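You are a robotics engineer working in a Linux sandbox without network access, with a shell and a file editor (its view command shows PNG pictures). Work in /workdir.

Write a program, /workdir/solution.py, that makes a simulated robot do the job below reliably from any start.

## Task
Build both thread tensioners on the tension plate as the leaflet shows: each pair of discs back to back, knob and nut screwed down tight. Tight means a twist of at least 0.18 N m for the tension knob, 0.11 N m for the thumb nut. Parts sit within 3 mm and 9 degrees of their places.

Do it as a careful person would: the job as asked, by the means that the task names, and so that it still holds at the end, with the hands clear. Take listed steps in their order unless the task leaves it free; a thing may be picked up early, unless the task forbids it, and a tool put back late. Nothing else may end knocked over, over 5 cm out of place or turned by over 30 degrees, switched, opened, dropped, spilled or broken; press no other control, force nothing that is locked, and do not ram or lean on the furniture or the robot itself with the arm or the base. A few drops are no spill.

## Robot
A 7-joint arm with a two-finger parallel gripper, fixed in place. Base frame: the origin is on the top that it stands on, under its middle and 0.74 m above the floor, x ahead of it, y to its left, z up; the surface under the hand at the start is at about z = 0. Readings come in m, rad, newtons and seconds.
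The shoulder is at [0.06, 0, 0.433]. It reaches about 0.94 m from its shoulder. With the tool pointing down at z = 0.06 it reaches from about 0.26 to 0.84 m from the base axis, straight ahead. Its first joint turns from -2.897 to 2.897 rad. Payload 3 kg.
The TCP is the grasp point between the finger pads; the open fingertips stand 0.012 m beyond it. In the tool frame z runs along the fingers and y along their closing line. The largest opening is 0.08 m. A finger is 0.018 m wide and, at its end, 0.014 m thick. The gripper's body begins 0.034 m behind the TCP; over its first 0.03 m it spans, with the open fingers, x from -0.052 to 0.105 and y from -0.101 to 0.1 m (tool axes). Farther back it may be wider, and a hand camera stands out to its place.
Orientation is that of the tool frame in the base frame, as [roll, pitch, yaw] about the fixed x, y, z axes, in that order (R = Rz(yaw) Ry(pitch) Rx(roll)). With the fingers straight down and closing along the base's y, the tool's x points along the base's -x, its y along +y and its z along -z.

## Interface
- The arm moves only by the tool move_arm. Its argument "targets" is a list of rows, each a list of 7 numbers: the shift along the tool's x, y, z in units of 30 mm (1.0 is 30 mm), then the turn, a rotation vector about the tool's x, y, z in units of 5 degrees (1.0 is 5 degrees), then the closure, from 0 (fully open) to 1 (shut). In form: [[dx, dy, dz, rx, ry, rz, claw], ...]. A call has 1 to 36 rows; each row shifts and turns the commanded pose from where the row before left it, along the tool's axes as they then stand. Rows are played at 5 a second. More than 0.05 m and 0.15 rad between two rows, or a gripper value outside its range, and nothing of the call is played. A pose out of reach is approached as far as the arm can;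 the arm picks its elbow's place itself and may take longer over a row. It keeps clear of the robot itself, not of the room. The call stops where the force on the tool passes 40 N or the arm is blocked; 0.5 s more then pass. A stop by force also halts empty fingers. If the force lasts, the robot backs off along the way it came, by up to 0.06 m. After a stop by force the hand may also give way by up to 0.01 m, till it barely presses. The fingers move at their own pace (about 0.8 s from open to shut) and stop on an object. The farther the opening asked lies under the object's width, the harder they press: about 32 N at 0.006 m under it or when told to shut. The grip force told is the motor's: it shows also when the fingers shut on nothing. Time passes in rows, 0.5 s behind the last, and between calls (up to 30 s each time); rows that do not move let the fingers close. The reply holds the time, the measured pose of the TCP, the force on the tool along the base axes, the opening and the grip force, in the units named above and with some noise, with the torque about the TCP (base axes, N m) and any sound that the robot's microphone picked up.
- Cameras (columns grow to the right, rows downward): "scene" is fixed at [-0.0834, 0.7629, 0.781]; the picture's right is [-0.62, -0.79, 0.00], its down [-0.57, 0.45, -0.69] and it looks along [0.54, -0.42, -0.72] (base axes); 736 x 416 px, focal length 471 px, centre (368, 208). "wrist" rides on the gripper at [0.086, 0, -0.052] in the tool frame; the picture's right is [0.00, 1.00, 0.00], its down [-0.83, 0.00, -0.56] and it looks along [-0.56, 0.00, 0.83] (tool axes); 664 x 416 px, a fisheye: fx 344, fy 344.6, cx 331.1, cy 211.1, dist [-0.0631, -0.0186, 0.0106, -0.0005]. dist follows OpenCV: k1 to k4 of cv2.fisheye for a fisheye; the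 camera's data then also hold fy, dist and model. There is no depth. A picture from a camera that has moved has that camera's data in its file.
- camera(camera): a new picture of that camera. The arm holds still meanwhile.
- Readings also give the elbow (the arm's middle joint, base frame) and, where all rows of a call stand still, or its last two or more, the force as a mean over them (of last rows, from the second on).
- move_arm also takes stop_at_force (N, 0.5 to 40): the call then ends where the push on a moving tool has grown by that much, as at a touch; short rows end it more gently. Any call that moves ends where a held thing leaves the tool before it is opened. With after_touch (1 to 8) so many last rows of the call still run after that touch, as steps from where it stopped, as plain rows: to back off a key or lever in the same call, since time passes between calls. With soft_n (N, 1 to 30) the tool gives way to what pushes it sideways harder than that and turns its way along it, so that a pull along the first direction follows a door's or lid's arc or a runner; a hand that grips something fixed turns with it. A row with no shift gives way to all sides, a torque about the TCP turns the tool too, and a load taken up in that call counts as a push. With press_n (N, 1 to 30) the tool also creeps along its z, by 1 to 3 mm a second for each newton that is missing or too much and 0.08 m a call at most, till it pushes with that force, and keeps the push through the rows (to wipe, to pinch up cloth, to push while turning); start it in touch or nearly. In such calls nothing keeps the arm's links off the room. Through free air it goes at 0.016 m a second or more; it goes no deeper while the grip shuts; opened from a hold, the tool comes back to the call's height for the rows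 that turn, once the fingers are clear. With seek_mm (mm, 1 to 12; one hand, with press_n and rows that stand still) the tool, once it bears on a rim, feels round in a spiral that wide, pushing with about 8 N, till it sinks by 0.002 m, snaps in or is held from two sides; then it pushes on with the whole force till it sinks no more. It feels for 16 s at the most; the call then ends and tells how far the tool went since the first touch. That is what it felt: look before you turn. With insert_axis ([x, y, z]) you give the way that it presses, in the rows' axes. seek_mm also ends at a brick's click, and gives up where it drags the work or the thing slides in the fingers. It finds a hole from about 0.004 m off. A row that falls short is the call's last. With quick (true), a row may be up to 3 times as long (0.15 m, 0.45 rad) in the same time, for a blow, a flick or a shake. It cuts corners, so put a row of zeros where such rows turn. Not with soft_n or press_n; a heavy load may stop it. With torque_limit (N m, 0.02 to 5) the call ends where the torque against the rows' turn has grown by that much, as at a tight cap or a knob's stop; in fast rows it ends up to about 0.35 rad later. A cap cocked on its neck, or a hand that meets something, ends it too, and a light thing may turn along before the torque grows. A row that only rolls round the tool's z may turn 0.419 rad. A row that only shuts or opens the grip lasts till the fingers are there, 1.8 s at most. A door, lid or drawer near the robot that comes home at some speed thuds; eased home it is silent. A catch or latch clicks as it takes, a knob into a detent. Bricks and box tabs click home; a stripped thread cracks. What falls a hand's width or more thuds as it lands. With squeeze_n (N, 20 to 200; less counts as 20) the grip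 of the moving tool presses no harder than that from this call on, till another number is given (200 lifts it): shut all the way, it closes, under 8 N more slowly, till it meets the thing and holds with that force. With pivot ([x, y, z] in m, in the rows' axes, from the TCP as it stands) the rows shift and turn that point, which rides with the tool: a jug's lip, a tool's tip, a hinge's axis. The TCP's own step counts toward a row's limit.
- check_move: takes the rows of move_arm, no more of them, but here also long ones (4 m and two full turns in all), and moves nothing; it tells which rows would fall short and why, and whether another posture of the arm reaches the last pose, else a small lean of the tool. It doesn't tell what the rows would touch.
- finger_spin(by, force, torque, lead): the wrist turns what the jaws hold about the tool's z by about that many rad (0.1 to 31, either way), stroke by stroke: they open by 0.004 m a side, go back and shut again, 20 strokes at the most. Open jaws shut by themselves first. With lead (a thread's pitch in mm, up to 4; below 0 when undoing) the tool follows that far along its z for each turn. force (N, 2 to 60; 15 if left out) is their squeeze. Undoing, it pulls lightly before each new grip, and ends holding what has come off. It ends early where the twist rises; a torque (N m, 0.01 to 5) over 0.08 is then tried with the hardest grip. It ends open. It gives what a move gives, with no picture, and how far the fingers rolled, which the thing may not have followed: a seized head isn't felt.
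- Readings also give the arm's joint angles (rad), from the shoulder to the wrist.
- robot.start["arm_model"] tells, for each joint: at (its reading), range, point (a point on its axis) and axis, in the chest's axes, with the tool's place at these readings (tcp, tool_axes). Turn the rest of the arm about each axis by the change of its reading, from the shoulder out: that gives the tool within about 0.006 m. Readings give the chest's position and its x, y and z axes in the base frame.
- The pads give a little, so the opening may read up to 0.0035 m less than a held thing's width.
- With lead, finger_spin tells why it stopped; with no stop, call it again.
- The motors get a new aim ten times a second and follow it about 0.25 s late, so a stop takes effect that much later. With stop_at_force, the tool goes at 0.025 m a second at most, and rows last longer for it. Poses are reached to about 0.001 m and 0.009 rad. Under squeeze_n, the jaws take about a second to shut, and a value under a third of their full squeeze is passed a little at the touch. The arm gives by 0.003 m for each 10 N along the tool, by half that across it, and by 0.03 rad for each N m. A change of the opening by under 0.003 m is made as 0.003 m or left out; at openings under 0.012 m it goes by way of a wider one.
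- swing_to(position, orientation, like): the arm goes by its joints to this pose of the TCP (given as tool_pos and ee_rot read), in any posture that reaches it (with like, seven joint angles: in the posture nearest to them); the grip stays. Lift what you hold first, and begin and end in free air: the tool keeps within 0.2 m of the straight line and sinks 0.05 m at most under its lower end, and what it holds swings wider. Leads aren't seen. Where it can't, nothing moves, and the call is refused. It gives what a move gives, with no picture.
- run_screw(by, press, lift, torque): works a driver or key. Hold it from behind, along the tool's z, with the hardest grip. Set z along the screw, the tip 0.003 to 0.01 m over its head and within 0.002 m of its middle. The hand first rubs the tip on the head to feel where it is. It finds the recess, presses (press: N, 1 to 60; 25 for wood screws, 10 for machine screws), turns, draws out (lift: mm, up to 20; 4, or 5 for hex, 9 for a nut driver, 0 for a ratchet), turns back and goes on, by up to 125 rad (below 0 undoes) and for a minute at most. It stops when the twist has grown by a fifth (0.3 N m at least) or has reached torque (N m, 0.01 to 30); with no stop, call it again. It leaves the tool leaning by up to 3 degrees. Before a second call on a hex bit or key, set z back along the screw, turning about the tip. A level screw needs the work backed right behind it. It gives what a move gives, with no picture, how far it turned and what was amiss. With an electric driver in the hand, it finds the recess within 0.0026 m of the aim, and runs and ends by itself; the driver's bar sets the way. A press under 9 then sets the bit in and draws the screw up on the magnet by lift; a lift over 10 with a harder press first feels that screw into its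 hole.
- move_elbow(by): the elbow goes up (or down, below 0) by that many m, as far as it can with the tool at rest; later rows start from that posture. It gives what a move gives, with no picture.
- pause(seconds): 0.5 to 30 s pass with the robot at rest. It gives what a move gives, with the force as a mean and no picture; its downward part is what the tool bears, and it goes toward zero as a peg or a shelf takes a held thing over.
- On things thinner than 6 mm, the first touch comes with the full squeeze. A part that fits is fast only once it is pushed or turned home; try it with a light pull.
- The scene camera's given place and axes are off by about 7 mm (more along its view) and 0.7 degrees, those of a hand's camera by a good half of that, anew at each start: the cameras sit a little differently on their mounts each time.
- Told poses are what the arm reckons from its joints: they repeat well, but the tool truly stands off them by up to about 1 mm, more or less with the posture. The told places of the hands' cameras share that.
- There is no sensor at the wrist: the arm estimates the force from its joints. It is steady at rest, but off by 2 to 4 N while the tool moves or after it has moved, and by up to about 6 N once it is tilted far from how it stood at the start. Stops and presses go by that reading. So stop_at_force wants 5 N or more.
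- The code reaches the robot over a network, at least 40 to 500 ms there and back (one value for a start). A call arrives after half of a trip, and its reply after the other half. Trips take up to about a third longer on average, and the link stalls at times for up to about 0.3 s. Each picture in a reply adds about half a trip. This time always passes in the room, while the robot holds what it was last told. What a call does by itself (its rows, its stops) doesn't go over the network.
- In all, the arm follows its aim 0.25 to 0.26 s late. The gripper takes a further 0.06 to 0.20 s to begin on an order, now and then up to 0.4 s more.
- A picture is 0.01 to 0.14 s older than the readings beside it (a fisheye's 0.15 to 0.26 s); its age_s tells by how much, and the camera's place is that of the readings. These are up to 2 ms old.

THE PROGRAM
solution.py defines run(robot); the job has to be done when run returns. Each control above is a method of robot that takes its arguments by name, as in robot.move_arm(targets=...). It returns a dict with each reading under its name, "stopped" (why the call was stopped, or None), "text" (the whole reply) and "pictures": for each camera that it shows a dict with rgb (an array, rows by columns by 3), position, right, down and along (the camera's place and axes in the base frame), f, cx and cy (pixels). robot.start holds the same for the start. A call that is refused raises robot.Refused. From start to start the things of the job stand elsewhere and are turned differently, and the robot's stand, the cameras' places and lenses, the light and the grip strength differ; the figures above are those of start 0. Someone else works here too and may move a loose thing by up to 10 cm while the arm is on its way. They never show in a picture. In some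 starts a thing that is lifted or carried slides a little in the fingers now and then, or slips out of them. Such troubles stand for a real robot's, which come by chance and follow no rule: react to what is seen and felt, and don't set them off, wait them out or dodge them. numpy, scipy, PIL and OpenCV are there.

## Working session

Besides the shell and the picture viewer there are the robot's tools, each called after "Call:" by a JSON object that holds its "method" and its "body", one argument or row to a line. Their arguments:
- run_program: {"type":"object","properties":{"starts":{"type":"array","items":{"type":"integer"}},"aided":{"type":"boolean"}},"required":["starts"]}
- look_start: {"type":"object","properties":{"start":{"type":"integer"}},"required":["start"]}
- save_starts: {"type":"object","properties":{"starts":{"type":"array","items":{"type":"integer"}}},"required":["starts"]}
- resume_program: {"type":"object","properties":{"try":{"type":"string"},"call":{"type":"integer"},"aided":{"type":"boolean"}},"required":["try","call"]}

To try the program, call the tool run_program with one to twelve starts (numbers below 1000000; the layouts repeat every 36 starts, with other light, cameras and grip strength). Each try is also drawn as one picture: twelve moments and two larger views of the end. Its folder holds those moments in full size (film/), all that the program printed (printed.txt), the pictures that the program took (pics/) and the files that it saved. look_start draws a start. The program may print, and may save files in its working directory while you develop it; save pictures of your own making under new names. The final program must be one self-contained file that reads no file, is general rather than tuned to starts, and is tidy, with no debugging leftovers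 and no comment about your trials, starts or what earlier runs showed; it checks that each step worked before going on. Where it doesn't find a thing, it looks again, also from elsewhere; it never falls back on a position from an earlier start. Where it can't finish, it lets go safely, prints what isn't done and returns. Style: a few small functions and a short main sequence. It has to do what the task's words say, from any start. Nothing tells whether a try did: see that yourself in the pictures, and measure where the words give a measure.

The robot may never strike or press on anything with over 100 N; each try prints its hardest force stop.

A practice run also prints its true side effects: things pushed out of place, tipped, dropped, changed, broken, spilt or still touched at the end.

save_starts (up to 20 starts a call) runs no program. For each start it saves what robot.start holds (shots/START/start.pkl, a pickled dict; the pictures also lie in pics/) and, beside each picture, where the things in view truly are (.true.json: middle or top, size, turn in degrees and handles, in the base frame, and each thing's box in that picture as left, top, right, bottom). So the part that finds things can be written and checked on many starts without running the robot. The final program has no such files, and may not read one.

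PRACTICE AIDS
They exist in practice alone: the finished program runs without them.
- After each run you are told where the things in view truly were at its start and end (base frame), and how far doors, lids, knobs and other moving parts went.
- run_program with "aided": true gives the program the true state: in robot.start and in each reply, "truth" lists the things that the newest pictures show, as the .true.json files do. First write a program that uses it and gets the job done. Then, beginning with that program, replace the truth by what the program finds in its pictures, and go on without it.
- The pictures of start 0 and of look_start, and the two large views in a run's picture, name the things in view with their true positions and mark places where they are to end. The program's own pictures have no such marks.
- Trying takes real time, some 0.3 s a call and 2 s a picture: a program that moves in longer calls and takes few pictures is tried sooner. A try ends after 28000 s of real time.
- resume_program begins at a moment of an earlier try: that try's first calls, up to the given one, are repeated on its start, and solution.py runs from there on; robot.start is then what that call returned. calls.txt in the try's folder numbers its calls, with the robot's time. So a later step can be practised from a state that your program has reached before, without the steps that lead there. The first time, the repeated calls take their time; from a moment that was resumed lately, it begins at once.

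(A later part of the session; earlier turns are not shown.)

```bash
cd /workdir && cat src/h_hand.py
```

```text
# ---------------------------------------------------------------- planning the handling
# A hold gives a part's centre and axis in the tool's axes, and the pose in which it was taken.
# A way is a pose, the shift that backs the tool out of it, and the posture at the end of that shift.

Hold = namedtuple("Hold", "kind centre axis pose")
Way = namedtuple("Way", "pose back joints")


def in_hand(pose, part):
    return Hold(part.kind, (part.centre - pose[:3]) @ axes_of(pose), part.axis @ axes_of(pose), pose)


def in_room(pose, hold):
    return Part(hold.kind, pose[:3] + axes_of(pose) @ hold.centre, axes_of(pose) @ hold.axis, 0)


def grip_width(hold):
    return hold.kind.band if abs(hold.axis[1]) > 0.7 else 2 * hold.kind.radius


def slanting(pose):
    return HOVER * unit(UP - axes_of(pose)[:, 2])


def ways(arm, poses, costs, width, back=slanting, gap=CLEAR):
    """The ways to those poses that the hand can get to and open in, the best first."""
    balls = hand_balls(width + LEEWAY)
    for index, joints in arm.ranked(poses, costs, gap, balls) if len(poses) else []:
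        pose, out = poses[index], back(poses[index])
        above = postures(shifted(pose, out)[None])[0]
        change = np.nan_to_num(abs(above - joints).max(1), nan=np.inf)
        path = np.linspace(pose[:3], pose[:3] + out, 8)
        gaps = arm.room.clearance(path, np.tile(axes_of(pose), (8, 1, 1)), balls)
        if change.min() < 0.4 and gaps.min() > gap and gaps[-1] > 0.004:
            yield Way(pose, out, above[change.argmin()])


def grasps(arm, part, endwise=False, skew=0, gap=CLEAR):
    """The ways to take a part across its band, or a lying one by its ends. The jaws square a skew."""
    spin, pitch, aside, depth = lattice(HEADINGS, GRIP_PITCHES, [0, -0.003, 0.003, -0.006, 0.006],
                                        [0.006, 0.0075, 0.009, 0.0105]).T
    lean = heading_of(part.axis) if abs(part.axis[2]) < 0.999 else arm.room.plate[2]
    turns = Rotation.from_euler("ZY", [lean + skew, 0 if endwise else np.arccos(part.axis[2])])
    turns = turns * Rotation.from_euler("ZY", np.c_[spin, pitch])
    axes = turns.as_matrix() @ FINGERS_DOWN
    fair = (abs(axes[:, 2, 1]) < 0.27) & (axes[:, 2, 2] < -0.55) & (abs(np.sin(spin)) >= 0.99 * endwise)
    fair &= abs(aside) + depth < 0.017 - 4 * part.kind.taper
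    places = part.centre - axes[:, :, 0] * aside[:, None] - axes[:, :, 2] * depth[:, None]
    poses = np.c_[places[fair], turns[fair].as_euler("ZYX")] if fair.any() else np.zeros((0, 6))
    costs = 2e4 * aside ** 2 + 7e4 * (depth - 0.006) ** 2 + 3 * ((abs(pitch) > 0.9) & (abs(pitch) < 1.25))
    costs = costs[fair] + abs(poses[:, 4:]) @ [1.5, 4]
    back = (lambda _: HOVER * UP) if part.kind.pegged else slanting
    return ways(arm, poses, costs, part.kind.band if endwise else 2 * part.kind.radius, back, gap)


def placings(hold, centres, headings, pitch, roll=0):
    """Poses that put the held part's centre at each of the centres, with each of the headings."""
    poses = np.array([[*centre, heading, pitch, roll] for centre in centres for heading in headings]).reshape(-1, 6)
    poses[:, :3] -= axes_of(poses) @ hold.centre
    return poses


def upright_pitch(hold):
    return np.arctan2(hold.axis[0], -hold.axis[2])


def seat(post, kind):
    """The height of a part's centre in the finished stack."""
    below = post.stack[:post.stack.index(kind)]
    return BOSS_Z + sum(other.mouths[1] - other.mouths[0] for other in below) - kind.mouths[0]


def entry(room, post, pose, hold):
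    """The tool's place at which the held part's hole meets the post's tip."""
    return room.tip(post) - axes_of(pose) @ (hold.centre + hold.kind.mouths[0] * hold.axis)


def mountings(post, arm, hold):
    """The ways to put the held part on its post. What is screwed has to be in line with the tool."""
    kind, room = hold.kind, arm.room
    if kind.hub and (hold.axis[2] > -0.998 or abs(hold.centre[0]) > 0.002):
        return []
    heights = [seat(post, kind)] if kind.hub else np.arange(seat(post, kind) + 0.003, post.top - kind.mouths[0] - 0.01, 0.002)
    poses = placings(hold, lattice(*room.tip(post)[:2, None], heights), room.plate[2] + HEADINGS, upright_pitch(hold))
    return ways(arm, poses, 30 * poses[:, 2], grip_width(hold),
                lambda pose: (post.top + 0.036 - in_room(pose, hold).centre[2]) * UP)


def free_spots(room):
    """A few open spots on the table, in easy reach."""
    spots = to_world(room.plate, lattice(np.arange(-0.3, 0.31, 0.05), np.arange(-0.25, 0.11, 0.05), [0]))
    slabs = [from_slab(board, BOARD_HALF, 1, spots) + 0.02 for board in room.boards]
    space = np.minimum.reduce([*slabs, from_slab(room.plate, PLINTH_HALF, 1, spots),
                               room.from_things(spots), room.from_tall(spots, 0) - 0.08])
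    return spots[np.argsort(abs(apart(spots, SHOULDER) - 0.45) - 4 * np.minimum(space, 0.1))[:3]]


def standings(arm, hold):
    """The ways to stand the held part upright on the table or, where the hand needs height, on the plate."""
    room = arm.room
    spots = np.vstack([free_spots(room), to_world(room.plate, [-0.005, -0.02, SHEET_Z])])
    poses = placings(hold, spots + (0.0005 - hold.kind.bottom) * UP, room.plate[2] + HEADINGS, upright_pitch(hold))
    return ways(arm, poses, 30 * poses[:, 2], grip_width(hold))


def layings(arm, hold):
    """The ways to lay the held part down where the hand can take it again at a slant."""
    axis = in_room(hold.pose, hold).axis
    slants = np.array([[*spot[:2], 0.02, heading, 0.85, 0] for spot in free_spots(arm.room) for heading in HEADINGS])
    for index, _ in arm.ranked(slants, np.zeros(len(slants)), 0.002, hand_balls(OPEN))[:6]:
        centre = np.r_[slants[index, :2], reach_down(hold.kind, axis) + 0.0007]
        poses = placings(hold, [centre], [hold.pose[3] + slants[index, 3] - heading_of(axis)], *hold.pose[4:])
        yield from ways(arm, poses, np.zeros(1), grip_width(hold))


def plan(arm, part, post):
    """How to take a part so as to mount it, or else to put it where it is easier to take.

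    Gives some ways to take it, the part with the axis that they count on, and the goal.
    """
    down = lying(part.axis)
    ends = [part, part._replace(axis=-part.axis)] if down and part.kind.either_way else [part]
    options = [(partial(mountings, post),)] * bool(post) + [(standings,)] * down
    options += [(layings if down else standings, endwise, skew, gap) for gap in (CLEAR, -CLEAR)
                for skew in (0, 0.09, -0.09, 0.3, -0.3, 0.45, -0.45) for endwise in (False, True)[:1 + down]]
    for (goal, *manner), end in product(options, ends):
        usable, found = {}, []
        for way in grasps(arm, end, *manner):
            hold = in_hand(way.pose, end)
            key = round(hold.axis[0], 2), round(hold.axis[2], 2), round(hold.centre[0], 3)
            if key not in usable:
                usable[key] = any(goal(arm, hold))
            found += [way] * usable[key]
            if len(found) == 12:
                break
        if found:
            return found, end, goal
    raise Trouble(f"there is no way to take the {part.kind.name}")


# ---------------------------------------------------------------- handling the parts

def hover(arm, choices):
    """Goes to the start of the first way that the arm can follow, and gives that way."""
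    for way in islice(choices, 12):
        if arm.go(way.joints) and arm.can_shift(-way.back):
            arm.way = way
            return way
    raise Trouble("the hand cannot get there")


def back_out(arm, step=0.015, touch=None):
    """Leaves by the way that the hand came; tells whether something held it back."""
    way = arm.way
    held_back = way is not None and arm.shift(way.pose[:3] + way.back - arm.pose[:3], step, touch=touch)
    if not held_back:
        arm.way = None
    return held_back


def holding(arm):
    return arm.hold and arm.opening == 0 and -0.0037 < arm.state["width"] - grip_width(arm.hold) < 0.0015


def check_grip(arm):
    if not holding(arm):
        raise Trouble(f"the {arm.hold.kind.name} is not between the fingers")


def let_go(arm):
    kind, spot = in_room(arm.pose, arm.hold)[:2]
    arm.room.last_seen[kind] = np.r_[spot[:2], arm.room.floor(spot) + 0.01]
    arm.jaws(max(grip_width(arm.hold), arm.state["width"] * (arm.opening == 0)) + LEEWAY)
    arm.hold = None
    back_out(arm)


def look_again(arm, part):
    """The part as measured with one more picture, if it has not been moved."""
    view = arm.picture()
    if not well_seen(view, arm.room, part.centre + part.kind.radius * lattice([-0.5, 0.5], [-0.5, 0.5], [0])).all():
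        return part
    now = Matcher(part.kind, [view], arm.white).refine(part, freedoms(part.axis)[:2])
    if now.score < 0.45 * part.score or apart(now.centre, part.centre) > 0.003:
        raise Trouble(f"the {part.kind.name} is no longer where it was")
    return Matcher(part.kind, [*part.views, view], arm.white).refine(part, freedoms(part.axis))


def take(arm, choices, part):
    """Takes a part and lifts it."""
    arm.jaws(grip_width(in_hand(choices[0].pose, part)) + LEEWAY)
    way = hover(arm, choices)
    now = look_again(arm, part)
    arm.way = way._replace(pose=shifted(way.pose, now.centre - part.centre))
    place = arm.way.pose[:3]
    if not any(arm.shift(stop - arm.pose[:3], 0.004, touch=9) for stop in (place + 0.3 * way.back, place)):
        arm.settle(place)
    if np.linalg.norm(arm.pose[:3] - place) > 0.003:
        raise Trouble(f"the fingers met something at the {part.kind.name}")
    hold = in_hand(arm.pose, now)
    squared = [0, 1, 0] if abs(hold.axis[1]) > 0.7 else [1, 0, 1]
    arm.hold = hold._replace(centre=hold.centre * [1, 0, 1], axis=unit(hold.axis * squared))
    arm.jaws(0)
    check_grip(arm)
    if back_out(arm, 0.005, touch=15):
        let_go(arm)
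        raise Trouble(f"the {part.kind.name} did not come up")
    check_grip(arm)


def put_aside(arm, choices):
    """Puts the held part down and measures it there."""
    kind, way = arm.hold.kind, hover(arm, choices)
    arm.shift(way.pose[:3] - arm.pose[:3], 0.003, touch=7)
    let_go(arm)
    search(arm, [kind])


def slip_on(arm, post):
    """Slips the held part over the post, feeling for the hole if it misses."""
    tip = entry(arm.room, post, arm.pose, arm.hold)
    for offset in to_world([0, 0, arm.pose[3]], FEELERS):
        arm.settle(tip + offset + 0.002 * UP)
        blocked = arm.shift(-0.009 * UP, 0.0015, touch=7)
        check_grip(arm)
        if not blocked:
            arm.shift(np.r_[(tip + offset)[:2], arm.way.pose[2]] - arm.pose[:3], 0.004, touch=10)
            return
        arm.shift((tip[2] + 0.002 - arm.pose[2]) * UP)
    raise Trouble(f"the {arm.hold.kind.name} does not go over the post")


def set_on(arm, post):
    """Sets the held knob or nut on the post's tip."""
    arm.settle(entry(arm.room, post, arm.pose, arm.hold) + 0.002 * UP)
    if not arm.shift(-0.008 * UP, 0.001, touch=7):
        raise Trouble(f"the {arm.hold.kind.name} did not meet the post")


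def feel_on_post(arm, post, kind):
    """Shuts the fingers where a part would be if it had fallen onto its post."""
    hold = Hold(kind, 0.006 * UP, -UP, None)
    arm.jaws(grip_width(hold) + LEEWAY)
    way = hover(arm, mountings(post, arm, hold))
    arm.shift(way.pose[:3] + (0.003 if kind.hub else -0.002) * UP - arm.pose[:3], 0.004, touch=9)
    arm.hold = hold
    arm.jaws(0)


def tighten(arm, post):
    for _ in range(5):
        arm.state = arm.robot.finger_spin(by=25, force=15, lead=post.lead, torque=post.torque)
        arm.opening = arm.state["width"]
        if "torque" in (arm.state["stopped"] or ""):
            return
    raise Trouble(f"the {arm.hold.kind.name} does not get tight")


def check_seat(arm, part):
    """Looks whether a screwed part has come down to its seat."""
    shifts = lattice(*[[-0.0007, 0, 0.0007]] * 2, np.arange(-0.004, 0.01, 0.0005))
    scores = Matcher(part.kind, [arm.picture()], arm.white).scores(part.centre + shifts, UP)
    if scores.max() < FAIR or shifts[scores.argmax(), 2] > 0.0025:
        raise Trouble(f"the {part.kind.name} is not down on its seat")


def finish(arm, post):
    """Leaves the held part on its post, screwed down tight if it has a thread."""
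    kind, room = arm.hold.kind, arm.room
    part = Part(kind, np.r_[room.tip(post)[:2], seat(post, kind)], UP, 1)
    check_grip(arm)
    if kind.hub:
        tighten(arm, post)
    let_go(arm)
    if kind.hub:
        check_seat(arm, part)
    room.mounted[kind] = part


def advance(arm, post, kind, mount):
    """Brings a part one step nearer to its place; without mount, only to where it is easy to take."""
    room = arm.room
    if kind in room.last_seen and apart(room.last_seen[kind], room.tip(post)) < 0.007:
        feel_on_post(arm, post, kind)
        if holding(arm):
            return finish(arm, post)
        let_go(arm)
        del room.last_seen[kind]
    search(arm, [kind])
    if kind not in room.loose:
        raise Trouble(f"the {kind.name} is not to be seen")
    part = room.loose.pop(kind)
    room.last_seen[kind] = part.centre
    covers = any(apart(other.centre, part.centre) < other.kind.radius + kind.radius for other in room.loose.values())
    choices, end, goal = plan(arm, part, None if covers and not mount else post)
    if goal in (standings, layings):
        take(arm, choices, end)
        put_aside(arm, goal(arm, arm.hold))
    elif mount:
        take(arm, choices, end)
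        hover(arm, goal(arm, arm.hold))
        (set_on if kind.hub else slip_on)(arm, post)
        finish(arm, post)
    else:
        room.loose[kind] = part


def recover(arm):
    """Puts down what is still held and gets the hand clear."""
    if holding(arm):
        with suppress(Trouble):
            back_out(arm)
            put_aside(arm, chain(standings(arm, arm.hold), layings(arm, arm.hold)))
    if arm.opening == 0 and arm.state["width"] > 0.002:
        arm.shift(-arm.pose[2] * UP, 0.015, touch=7)
    if arm.hold:
        let_go(arm)
    back_out(arm)


def handle(arm, post, kind, mount=True):
    """Mounts a part or only makes it easy to take, trying anew after a setback; tells whether that worked."""
    for _ in range(TRIES if mount else 2):
        try:
            advance(arm, post, kind, mount)
            if kind in arm.room.mounted or not mount:
                return True
        except (Trouble, arm.robot.Refused) as trouble:
            print(f"Setback with the {kind.name}: {trouble}")
            with suppress(Trouble, arm.robot.Refused):
                recover(arm)
    return False


def run(robot):
    arm = Arm(robot)
    try:
        arm.shift(max(0.38 - arm.pose[2], 0) * UP)
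        measure_plate(arm)
        search(arm, KINDS)
        for post, kind in ((MAIN, RING), (MAIN, KNOB), (PRE, NUT)):
            handle(arm, post, kind, mount=False)
        for post in (MAIN, PRE):
            for kind in post.stack:
                if not handle(arm, post, kind):
                    break
        arm.shift(max(0.22 - arm.pose[2], 0) * UP)
    except (Trouble, robot.Refused) as trouble:
        print(f"Giving up: {trouble}")
    missing = [kind.name for kind in KINDS if kind not in arm.room.mounted]
    print(f"Not done: {', '.join(missing)}." if missing else "Both tensioners are built and tight.")
```

```bash
cd /workdir && cat src/c_find.py src/d_parts.py src/f_setup.py
```

```text
# ---------------------------------------------------------------- finding the fixed things

def floor_grid(footing, half, step, z):
    ticks = np.arange(-half, half + step / 2, step)
    return to_world(footing, lattice(ticks, ticks, [z])).reshape(len(ticks), len(ticks), 3)


def from_above(view, grid):
    """A picture's tints on a level grid; the last layer tells where it shows the grid."""
    seen = view.shows(grid)[..., None].astype(np.float32)
    return np.dstack([sample(view.tint, view.pixels(grid)) * seen, seen])


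def patch_means(layers, step, patches):
    """For every place on a grid, the mean tints of rectangles [x, y, half x, half y] around it."""
    means = []
    for x, y, half_x, half_y in np.array(patches) / step:
        sums = cv2.blur(layers, (2 * int(half_y) + 1, 2 * int(half_x) + 1))
        sums = cv2.warpAffine(sums, np.array([[1, 0, -y], [0, 1, -x]]), sums.shape[:2])
        means.append(sums[..., :3] / np.where(sums[..., 3:] > 0.3, sums[..., 3:], np.nan))
    return np.array(means)


def border(half, inset, width):
    x, y = half - inset
    return [[x, 0, width, y], [-x, 0, width, y], [0, y, x, width], [0, -y, x, width]]


def plate_likeness(layers, step):
    """A pale sheet in a wooden frame, with two dark bosses."""
    spots = [[post.along, y, 0.006, 0.006] for y in (0, 0.025, -0.025) for post in (MAIN, PRE)]
    m = patch_means(layers, step, border(SHEET_HALF, -0.005, 0.004) + border(SHEET_HALF, 0.008, 0.006) + spots)
    frame = np.clip((m[:4, ..., 1] - m[4:8, ..., 1]) / 0.4, -1, 1)
    bosses = np.clip((np.minimum(m[10:12, ..., 0], m[12:14, ..., 0]) - m[8:10, ..., 0]) / 0.5, -1, 1)
    return np.nan_to_num(np.r_[frame, bosses]).mean(0)


def board_likeness(layers, step):
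    """A rectangle that is redder than the table around it."""
    m = patch_means(layers, step, border(BOARD_HALF, 0.006, 0.006) + border(BOARD_HALF, -0.006, 0.006))
    return np.nan_to_num(np.tanh((m[:4, ..., 1] - m[4:, ..., 1]) / 0.15)).mean(0)


def best_footings(likeness, layers, grid, yaws, count):
    """The best matches on an unturned grid as (score, footing), well apart from each other."""
    size, step = grid.shape[:2], grid[1, 0, 0] - grid[0, 0, 0]
    scores = []
    for yaw in yaws:
        turn = cv2.getRotationMatrix2D([(size[0] - 1) / 2] * 2, -np.degrees(yaw), 1)
        score = likeness(cv2.warpAffine(layers, turn, size), step)
        scores.append(cv2.warpAffine(score, turn, size, flags=cv2.WARP_INVERSE_MAP))
    scores, found = np.array(scores), []
    for _ in range(count):
        k, i, j = np.unravel_index(scores.argmax(), scores.shape)
        found.append((scores[k, i, j], np.r_[grid[i, j, :2], yaws[k]]))
        scores[:, np.linalg.norm(grid - grid[i, j], axis=-1) < 0.14] = -1
    return found


def plate_guesses(view, centre, half, step):
    grid = floor_grid([*centre[:2], 0], half, step, SHEET_Z)
    return best_footings(plate_likeness, from_above(view, grid), grid, np.radians(np.arange(0, 180, 5)), 3)


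def rectangle(half, z):
    corners = np.c_[half * [[1, 1], [1, -1], [-1, -1], [-1, 1]], np.full(4, z)]
    return np.vstack([line(corners[i - 1], corners[i], 24) for i in range(4)])


def placed_outline(footing, outline):
    return np.c_[to_world(footing, outline[:, :3]), to_world([0, 0, footing[2]], outline[:, 3:])]


def board_outline(view, board):
    """A board's upper edges; those count that stand against the table."""
    outline = placed_outline(board, rectangle(BOARD_HALF, BOARD_Z))
    behind = (np.cross(UP, outline[:, 3:]) * (view.place - outline[:, :3])).sum(1) < 0.03
    return outline, behind & view.shows(outline[:, :3])


def find_boards(views, plate):
    grid = floor_grid([*plate[:2], 0], 0.48, 0.003, BOARD_Z)
    beside = from_slab(plate, PLINTH_HALF, 1, grid) > 0.01
    layers = sum(from_above(view, grid) for view in views) * beside[..., None]
    layers /= np.maximum(layers[..., 3:], 1)
    return [fit_edges(views, board_outline, footing, [0.005, 0.005, 0.03], (8, 5, 3))[0]
            for score, footing in best_footings(board_likeness, layers, grid, np.radians(np.arange(0, 180, 3)), 2)
            if score > 0.5]


def leaflet_likeness(views, footings, gap):
    """A leaning, pale sheet: how well its four sides stand out, for many footings at once."""
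    across, up = np.linspace(-0.9, 0.9, 12) * LEAFLET_HALF, np.linspace(0.05, 0.95, 12) * LEAFLET_TOP
    sides = np.array([[lattice(across, [g]), lattice(across, [LEAFLET_TOP - g]),
                       lattice([g - LEAFLET_HALF], up), lattice([LEAFLET_HALF - g], up)] for g in (gap, -gap)])
    x, z = sides[..., 0], sides[..., 1]
    y = z * LEAFLET_LEAN / LEAFLET_TOP
    at_x, at_y, yaw = np.atleast_2d(footings).T[..., None, None, None]
    points = np.stack(np.broadcast_arrays(at_x + np.cos(yaw) * x - np.sin(yaw) * y,
                                          at_y + np.sin(yaw) * x + np.cos(yaw) * y, z), -1)
    score = 0
    for view in views:
        paleness = cv2.medianBlur(view.tint[..., 0] - 2 * view.tint[..., 1], 5)
        values, seen = sample(paleness, view.pixels(points)), view.shows(points).all(1)
        usual = np.median(values[:, 0], axis=(1, 2), keepdims=True)
        step = np.tanh((values[:, 0] - values[:, 1]) / 0.2) - 0.5 * np.tanh(abs(values[:, 0] - usual) / 0.4)
        score = score + (step * seen).mean((1, 2)) / len(views)
    return score


def refit_leaflet(views, footing):
    for gap in (0.016, 0.011, 0.007, 0.004):
        near = footing + gap * lattice(*[np.linspace(-1.2, 1.2, 5)] * 3) * [1, 1, 4]
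        footing = near[leaflet_likeness(views, near, gap).argmax()]
    return footing


def find_leaflet(views, plate):
    """The footing of the leaflet's lower edge, on either long side of the plate."""
    nearby = lattice(np.arange(-0.24, 0.25, 0.02), np.arange(0.06, 0.38, 0.016), np.radians(np.arange(-24, 25, 6)))
    footings = np.vstack([np.c_[to_world(plate + [0, 0, turn], nearby)[:, :2], nearby[:, 2] + plate[2] + turn]
                          for turn in (0, np.pi)])
    fits = [refit_leaflet(views, f) for f in footings[np.argsort(-leaflet_likeness(views, footings, 0.02))[:4]]]
    return fits[leaflet_likeness(views, fits, 0.007).argmax()]


# ---------------------------------------------------------------- finding the parts
# A part's centre is the middle of the band that the fingers take; its axis points up once mounted.

Part = namedtuple("Part", "kind centre axis score views", defaults=[()])


def best_first(parts):
    return sorted(parts, key=lambda part: -part.score)


def axis_of(tilt, heading):
    return np.stack([np.sin(tilt) * np.cos(heading), np.sin(tilt) * np.sin(heading), np.cos(tilt)], -1)


def reach_down(kind, axis):
    """How far a part with this axis reaches below its centre."""
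    rims = [(kind.band / 2, kind.radius), (-kind.band / 2, kind.radius),
            (kind.top, kind.bore), (kind.bottom, kind.hub or kind.bore)]
    return max(radius * np.hypot(*axis[:2]) - along * axis[2] for along, radius in rims)


def lying(axis):
    return bool(abs(axis[2]) < 0.2)


def leaning(axis):
    return abs(axis[2]) < 0.999 and not lying(axis)


def oddness(kind, centre, axis):
    """What is taken off the score of an unusual way to rest. A lying nut mirrors the table and gets a bonus."""
    if leaning(axis):
        return 0.03 if kind is RING else 0.15
    if kind is NUT and lying(axis):
        return -0.06
    return 0.015 * (axis[2] < 0.9) + 0.1 * (kind.pegged and abs(centre[2] + kind.mouths[0] - PEG_SEAT) > 0.001)


def rests(kind):
    """The ways a part may have come to rest, as its axis and the heights of its centre above the floor."""
    if kind.pegged:
        yield UP, [PEG_SEAT - BOARD_Z - kind.mouths[0]]
    for axis in (UP,) if kind.either_way or kind.pegged else (UP, -UP):
        yield axis, [reach_down(kind, axis)]
    if kind.band < 0.6 * kind.radius:
        for axis in axis_of(*lattice([0.25, 0.55], np.radians(np.arange(0, 360, 36))).T):
            yield axis, np.arange(-0.0025, 0.011, 0.0025) + reach_down(kind, axis)
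    else:
        for axis in axis_of(*np.radians(lattice([90], np.arange(0, 180 if kind.either_way else 360, 15))).T):
            yield axis, [reach_down(kind, axis)]


def freedoms(axis):
    """The small changes [shift, change of axis] that a resting part allows."""
    shifts = np.c_[np.diag([0.001, 0.001, 0.001 if leaning(axis) else 0.0001]), np.zeros((3, 3))]
    if abs(axis[2]) > 0.999:
        return shifts
    aside = unit(np.cross(UP, axis))
    turns = [0.08 * aside, (0.08 if leaning(axis) else 0.03) * np.cross(axis, aside)]
    return np.vstack([shifts, np.c_[np.zeros((2, 3)), turns]])


def cues(view, kind, white):
    """Layers that tell how the look changes away from the kind's, how edges run and how alike the look is."""
    def slopes(image):
        return np.stack([cv2.Sobel(image, -1, dx, 1 - dx) / 8 for dx in (1, 0)], -1)

    if view.edges is None:
        x, y = np.moveaxis(slopes(cv2.GaussianBlur(view.tint, (0, 0), 0.8) * np.float32([1, 0.8, 0.5])), -1, 0)
        view.edges = cv2.GaussianBlur(np.stack([x * x - y * y, 2 * x * y, x * x + y * y], -1).sum(2), (0, 0), 1.0)
    contrast = np.sqrt(view.edges[..., 2]) + 1e-6
    off = np.linalg.norm(cv2.GaussianBlur(view.tint[..., 1:], (0, 0), 1.0) - np.float32(white + kind.hue), axis=-1)
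    off /= np.float32(np.linalg.norm(WOOD_HUE - kind.hue))
    if kind.ribs == "around":
        off = 0.5 * np.minimum(off, 1.5) + 0.6 / (1 + (cv2.GaussianBlur(contrast, (0, 0), 1.5) / 0.04) ** 2)
    rise = slopes(off)
    rise /= np.hypot(np.linalg.norm(rise, axis=-1, keepdims=True), 0.1)
    edges = view.edges[..., :2] / (contrast * (contrast + 0.025))[..., None]
    return np.dstack([rise, edges, 1 - 2 * np.clip(off - 0.2, 0, 0.8)])


def pattern(view, kind, centre, axis):
    """Pixel offsets from the part's centre, and the weights that the cues have there."""
    rims = cylinder(view.place, centre - axis * kind.band / 2, centre + axis * kind.band / 2, kind.radius, 16, kind.taper)
    facing = unit(view.place - centre) @ axis
    u = unit(np.cross(np.cross(axis, view.place - centre), axis))
    v = np.cross(axis, u)
    rims[1][:, :3] -= 0.0006 * u
    around, front = np.linspace(0, 6, 12), np.linspace(-0.9, 0.9, 7)
    wall, face = (kind.wall, 1) if abs(axis[2]) > 0.5 else (1, kind.wall)
    smooth = abs(facing) if kind.ribs == "around" else wall
    pieces = [(rims[0], wall, smooth), (rims[1], wall, wall), (rims[2], face, face),
              (rims[3], 1 - kind.wall, 1 - kind.wall / 2)]
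    if kind.hub and facing < 0.6:
        hub = cylinder(view.place, centre + axis * kind.bottom, centre - axis * kind.band / 2, kind.hub, 10)
        pieces += [(hub[i], 0.3, 1) for i in ((0, 1) if facing > 0 else (0, 2, 3))]
    if facing < -0.4 or facing > 0.4 and not kind.hub:
        mouth = centre + axis * kind.mouths[int(facing > 0)]
        pieces.append((arc(mouth, kind.bore * u, kind.bore * v, around), 0, 1))
    if kind.ribs:
        steps = np.linspace(-0.4, 0.4, 8) if kind.ribs == "around" else (-0.25, 0, 0.25)
        ribs = np.vstack([arc(centre + axis * kind.band * k, kind.radius * u, kind.radius * v, front) for k in steps])
        ribs[:, 3:] = axis if kind.ribs == "along" else ribs[:, 3:]
        pieces.append((ribs, 0, 1 - facing ** 2))
    uv, normal = drawn(view, np.vstack([piece[0] for piece in pieces]))
    border, edge = np.vstack([np.tile(piece[1:], (len(piece[0]), 1)) for piece in pieces]).T
    offsets = uv - view.pixels(centre)
    normal *= np.sign((normal * offsets).sum(1, keepdims=True))
    (x, y), border, edge, rim = normal.T, border / border.sum(), edge / edge.sum(), border > 0
    weights = np.c_[0.25 * border * x, 0.25 * border * y, 0.5 * edge * (x * x - y * y), edge * x * y, 0 * x]
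    alike = np.outer(border[rim], [0, 0, 0, 0, 1])
    return (np.vstack([offsets, 0.7 * offsets[rim], (offsets + 7 * normal)[rim]]),
            np.vstack([weights, 0.15 * alike, -0.1 * alike]).astype(np.float32))


class Matcher:
    """Tells where in some pictures a part of one kind fits best."""

    def __init__(self, kind, views, white):
        self.kind, self.views = kind, views
        self.layers = [cues(view, kind, white) for view in views]

    def scores(self, centres, axis):
        """How well the part fits at each of some centres that lie close together."""
        total = 0
        for view, layers in zip(self.views, self.layers):
            offsets, weights = pattern(view, self.kind, centres.mean(0), axis)
            values = sample(layers, view.pixels(centres)[:, None] + offsets)
            total += values.reshape(len(centres), -1) @ weights.ravel()
        return total / len(self.views)

    def rough(self, spot, room):
        """The best fit near the spot for each way of resting."""
        around = lattice(*[np.arange(-0.018, 0.0181, 0.0015)] * 2, [0])
        around = around[np.linalg.norm(around, axis=1) < 0.018] + spot
        around[:, 2] = room.floor(around)
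        taken = (room.from_things(around) < 0.002) & (around[:, 2] != BOARD_Z)
        for axis, heights in rests(self.kind):
            centres = np.vstack([around + height * UP for height in heights])
            scores = self.scores(centres, axis) - np.tile(taken, len(heights))
            centre = centres[scores.argmax()]
            yield Part(self.kind, centre, axis, scores.max() - oddness(self.kind, centre, axis))

    def refine(self, part, changes):
        """The best fit nearby, among blends of some changes [shift, change of axis]."""
        def placed(x):
            return part.centre + x @ changes[:, :3], unit(part.axis + x @ changes[:, 3:])

        def cost(x):
            centre, axis = placed(x)
            return 0.001 * x @ x - self.scores(centre[None], axis)[0]

        steps = np.vstack([np.zeros(len(changes)), np.eye(len(changes))])
        best = minimize(cost, steps[0], method="Nelder-Mead",
                        options={"initial_simplex": steps, "xatol": 0.05, "fatol": 1e-3})
        return Part(self.kind, *placed(best.x), -best.fun - oddness(*part[:3]))


def identify(views, white, kinds, spot, room):
    """The part that fits best near a spot."""
    matchers = {kind: Matcher(kind, views, white) for kind in kinds}
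    searches = {kind: matcher.rough(spot, room) for kind, matcher in matchers.items()}
    fits = best_first(next(search) for search in searches.values())
    fits = best_first(fits + [other for fit in fits if fit.score > fits[0].score - 0.2 for other in searches[fit.kind]])
    return best_first(matchers[fit.kind].refine(fit, freedoms(fit.axis))
                      for fit in fits[:8] if fit.score > fits[0].score - 0.15)[0]
# ---------------------------------------------------------------- getting to know the place

def plate_outline(view, plate, rise, with_posts):
    pieces, eye = [rectangle(SHEET_HALF, SHEET_Z)], to_local(plate, view.place)
    for post in (MAIN, PRE)[:2 * with_posts]:
        foot, neck, tip = (np.array([post.along, 0, z]) for z in (SHEET_Z, BOSS_Z, post.top - CHAMFER))
        pieces += cylinder(eye, foot, neck, post.boss_radius)[:2] + cylinder(eye, neck, tip, post.radius)[::2]
    return placed_outline(plate, np.vstack(pieces) + [0, 0, rise, 0, 0, 0])


def pads_outline(view):
    """The edges of the dark finger pads."""
    pieces = []
    for side in (-1, 1):
        inner, outer = side * (view.width / 2 + 0.0015), side * (view.width / 2 + PAD_THICK)
        corners = [[PAD_HALF, inner, PAD_END], [PAD_HALF, outer, PAD_END], [PAD_HALF, outer, PAD_START],
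                   [-PAD_HALF, outer, PAD_START], [-PAD_HALF, inner, PAD_START]]
        pieces += [line(corners[i], corners[i + 1], 8) for i in (0, 1, 3)]
    outline = np.vstack(pieces)
    return np.c_[outline[:, :3] @ view.tool.T + view.pose[:3], outline[:, 3:] @ view.tool.T]


def find_plate(arm):
    """Finds the plate and the leaflet roughly, from high up."""
    scene = View(arm.robot.camera(camera="scene")["pictures"]["scene"])
    guesses = [footing for _, footing in plate_guesses(scene, [0.35, 0], 0.6, 0.006)]
    for guess in guesses + [0.55 * np.array([np.cos(a), np.sin(a)]) for a in (0, 0.6, 1.2, -0.6, -1.2)]:
        with suppress(Trouble):
            view = arm.look_at(np.r_[guess[:2], SHEET_Z], 0.38, elevation=1.45)
            score, plate = plate_guesses(view, guess, 0.3, 0.003)[0]
            if score > 0.6:
                leaflet = find_leaflet([scene, view], plate)
                views = [view, arm.look_at(np.r_[leaflet[:2], 0], 0.45, [leaflet[2] + np.pi / 2])]
                arm.room.leaflet = leaflet = find_leaflet([scene, *views], plate)
                arm.room.plate = plate + [0, 0, np.pi * (np.cos(leaflet[2] - plate[2]) < 0)]
                return views
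    raise Trouble("the tension plate is not to be seen")


def measure_plate(arm):
    """Measures the plate's place, and with it how the hand camera sits, from several sides."""
    room, far_views = arm.room, find_plate(arm)
    centre = to_world(room.plate, [0, 0, BOSS_Z])
    outward = np.arctan2(centre[1], centre[0] - SHOULDER[0])
    views = [arm.look_at(centre, 0.16, [outward + twist], elevation)
             for twist, elevation in ((-1.5, 1.0), (-0.4, 1.5), (0.7, 1.0), (1.8, 1.3), (2.9, 1.0))]
    for view in views:
        view.pads = pads_outline(view)

    def model(view, numbers, with_posts):
        view.remount(numbers[:6])
        outline = plate_outline(view, numbers[6:9], numbers[9], with_posts)
        return np.vstack([outline, view.pads]), np.r_[view.shows(outline[:, :3]), np.ones(len(view.pads))]

    numbers = np.r_[arm.mount, room.plate, 0]
    spread = np.array([0.004] * 3 + [0.007] * 3 + [0.01, 0.01, 0.05, 0.001])
    for with_posts, reaches in ((False, (24, 16, 10, 6, 4)), (True, (3, 2, 2))):
        numbers, share = fit_edges(views, partial(model, with_posts=with_posts), numbers, spread, reaches)
    if share < 0.6:
        raise Trouble("the plate could not be measured")
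    arm.mount, room.plate, room.rise = numbers[:6], numbers[6:9], numbers[9]
    room.leaflet = refit_leaflet([view.remount(arm.mount) for view in far_views + views], room.leaflet)
    sheet = to_world(room.plate, lattice(np.linspace(-0.08, 0.08, 20), np.linspace(-0.033, 0.033, 9), [SHEET_Z]))
    arm.white = np.median(np.vstack([sample(view.tint, view.pixels(sheet))[view.shows(sheet), 1:] for view in views]), 0)


def well_seen(view, room, points):
    seen = view.shows(points) & (unit(view.place - points)[..., 2] > 0.6)
    seen[seen] = room.in_sight(view.place, points[seen])
    return seen


def overview(arm):
    """Pictures that together show the table around the plate about twice over."""
    room, views = arm.room, []
    points = to_world(room.plate, lattice(np.arange(-0.45, 0.46, 0.03), np.arange(-0.27, 0.22, 0.03), [0.03]))
    points = points[(apart(points, SHOULDER) < 0.9) & (room.from_tall(points, 0) > 0.015)]
    near = np.exp(-(apart(points[:, None], points) / 0.12) ** 2)
    need = np.ones(len(points))
    for _ in range(15):
        gain = need * (near @ need) / (1 + apart(points, arm.pose))
        if gain.max() < 0.4:
            break
        need *= 1 - 0.7 * near[gain.argmax()] ** 4
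        with suppress(Trouble):
            views.append(arm.look_at(points[gain.argmax()], 0.28 if gain.max() > 3 else 0.2))
            need[np.all([well_seen(views[-1], room, points + aside)
                         for aside in lattice([-0.01, 0.01], [-0.01, 0.01], [0])], 0)] *= 0.15
    return views
```

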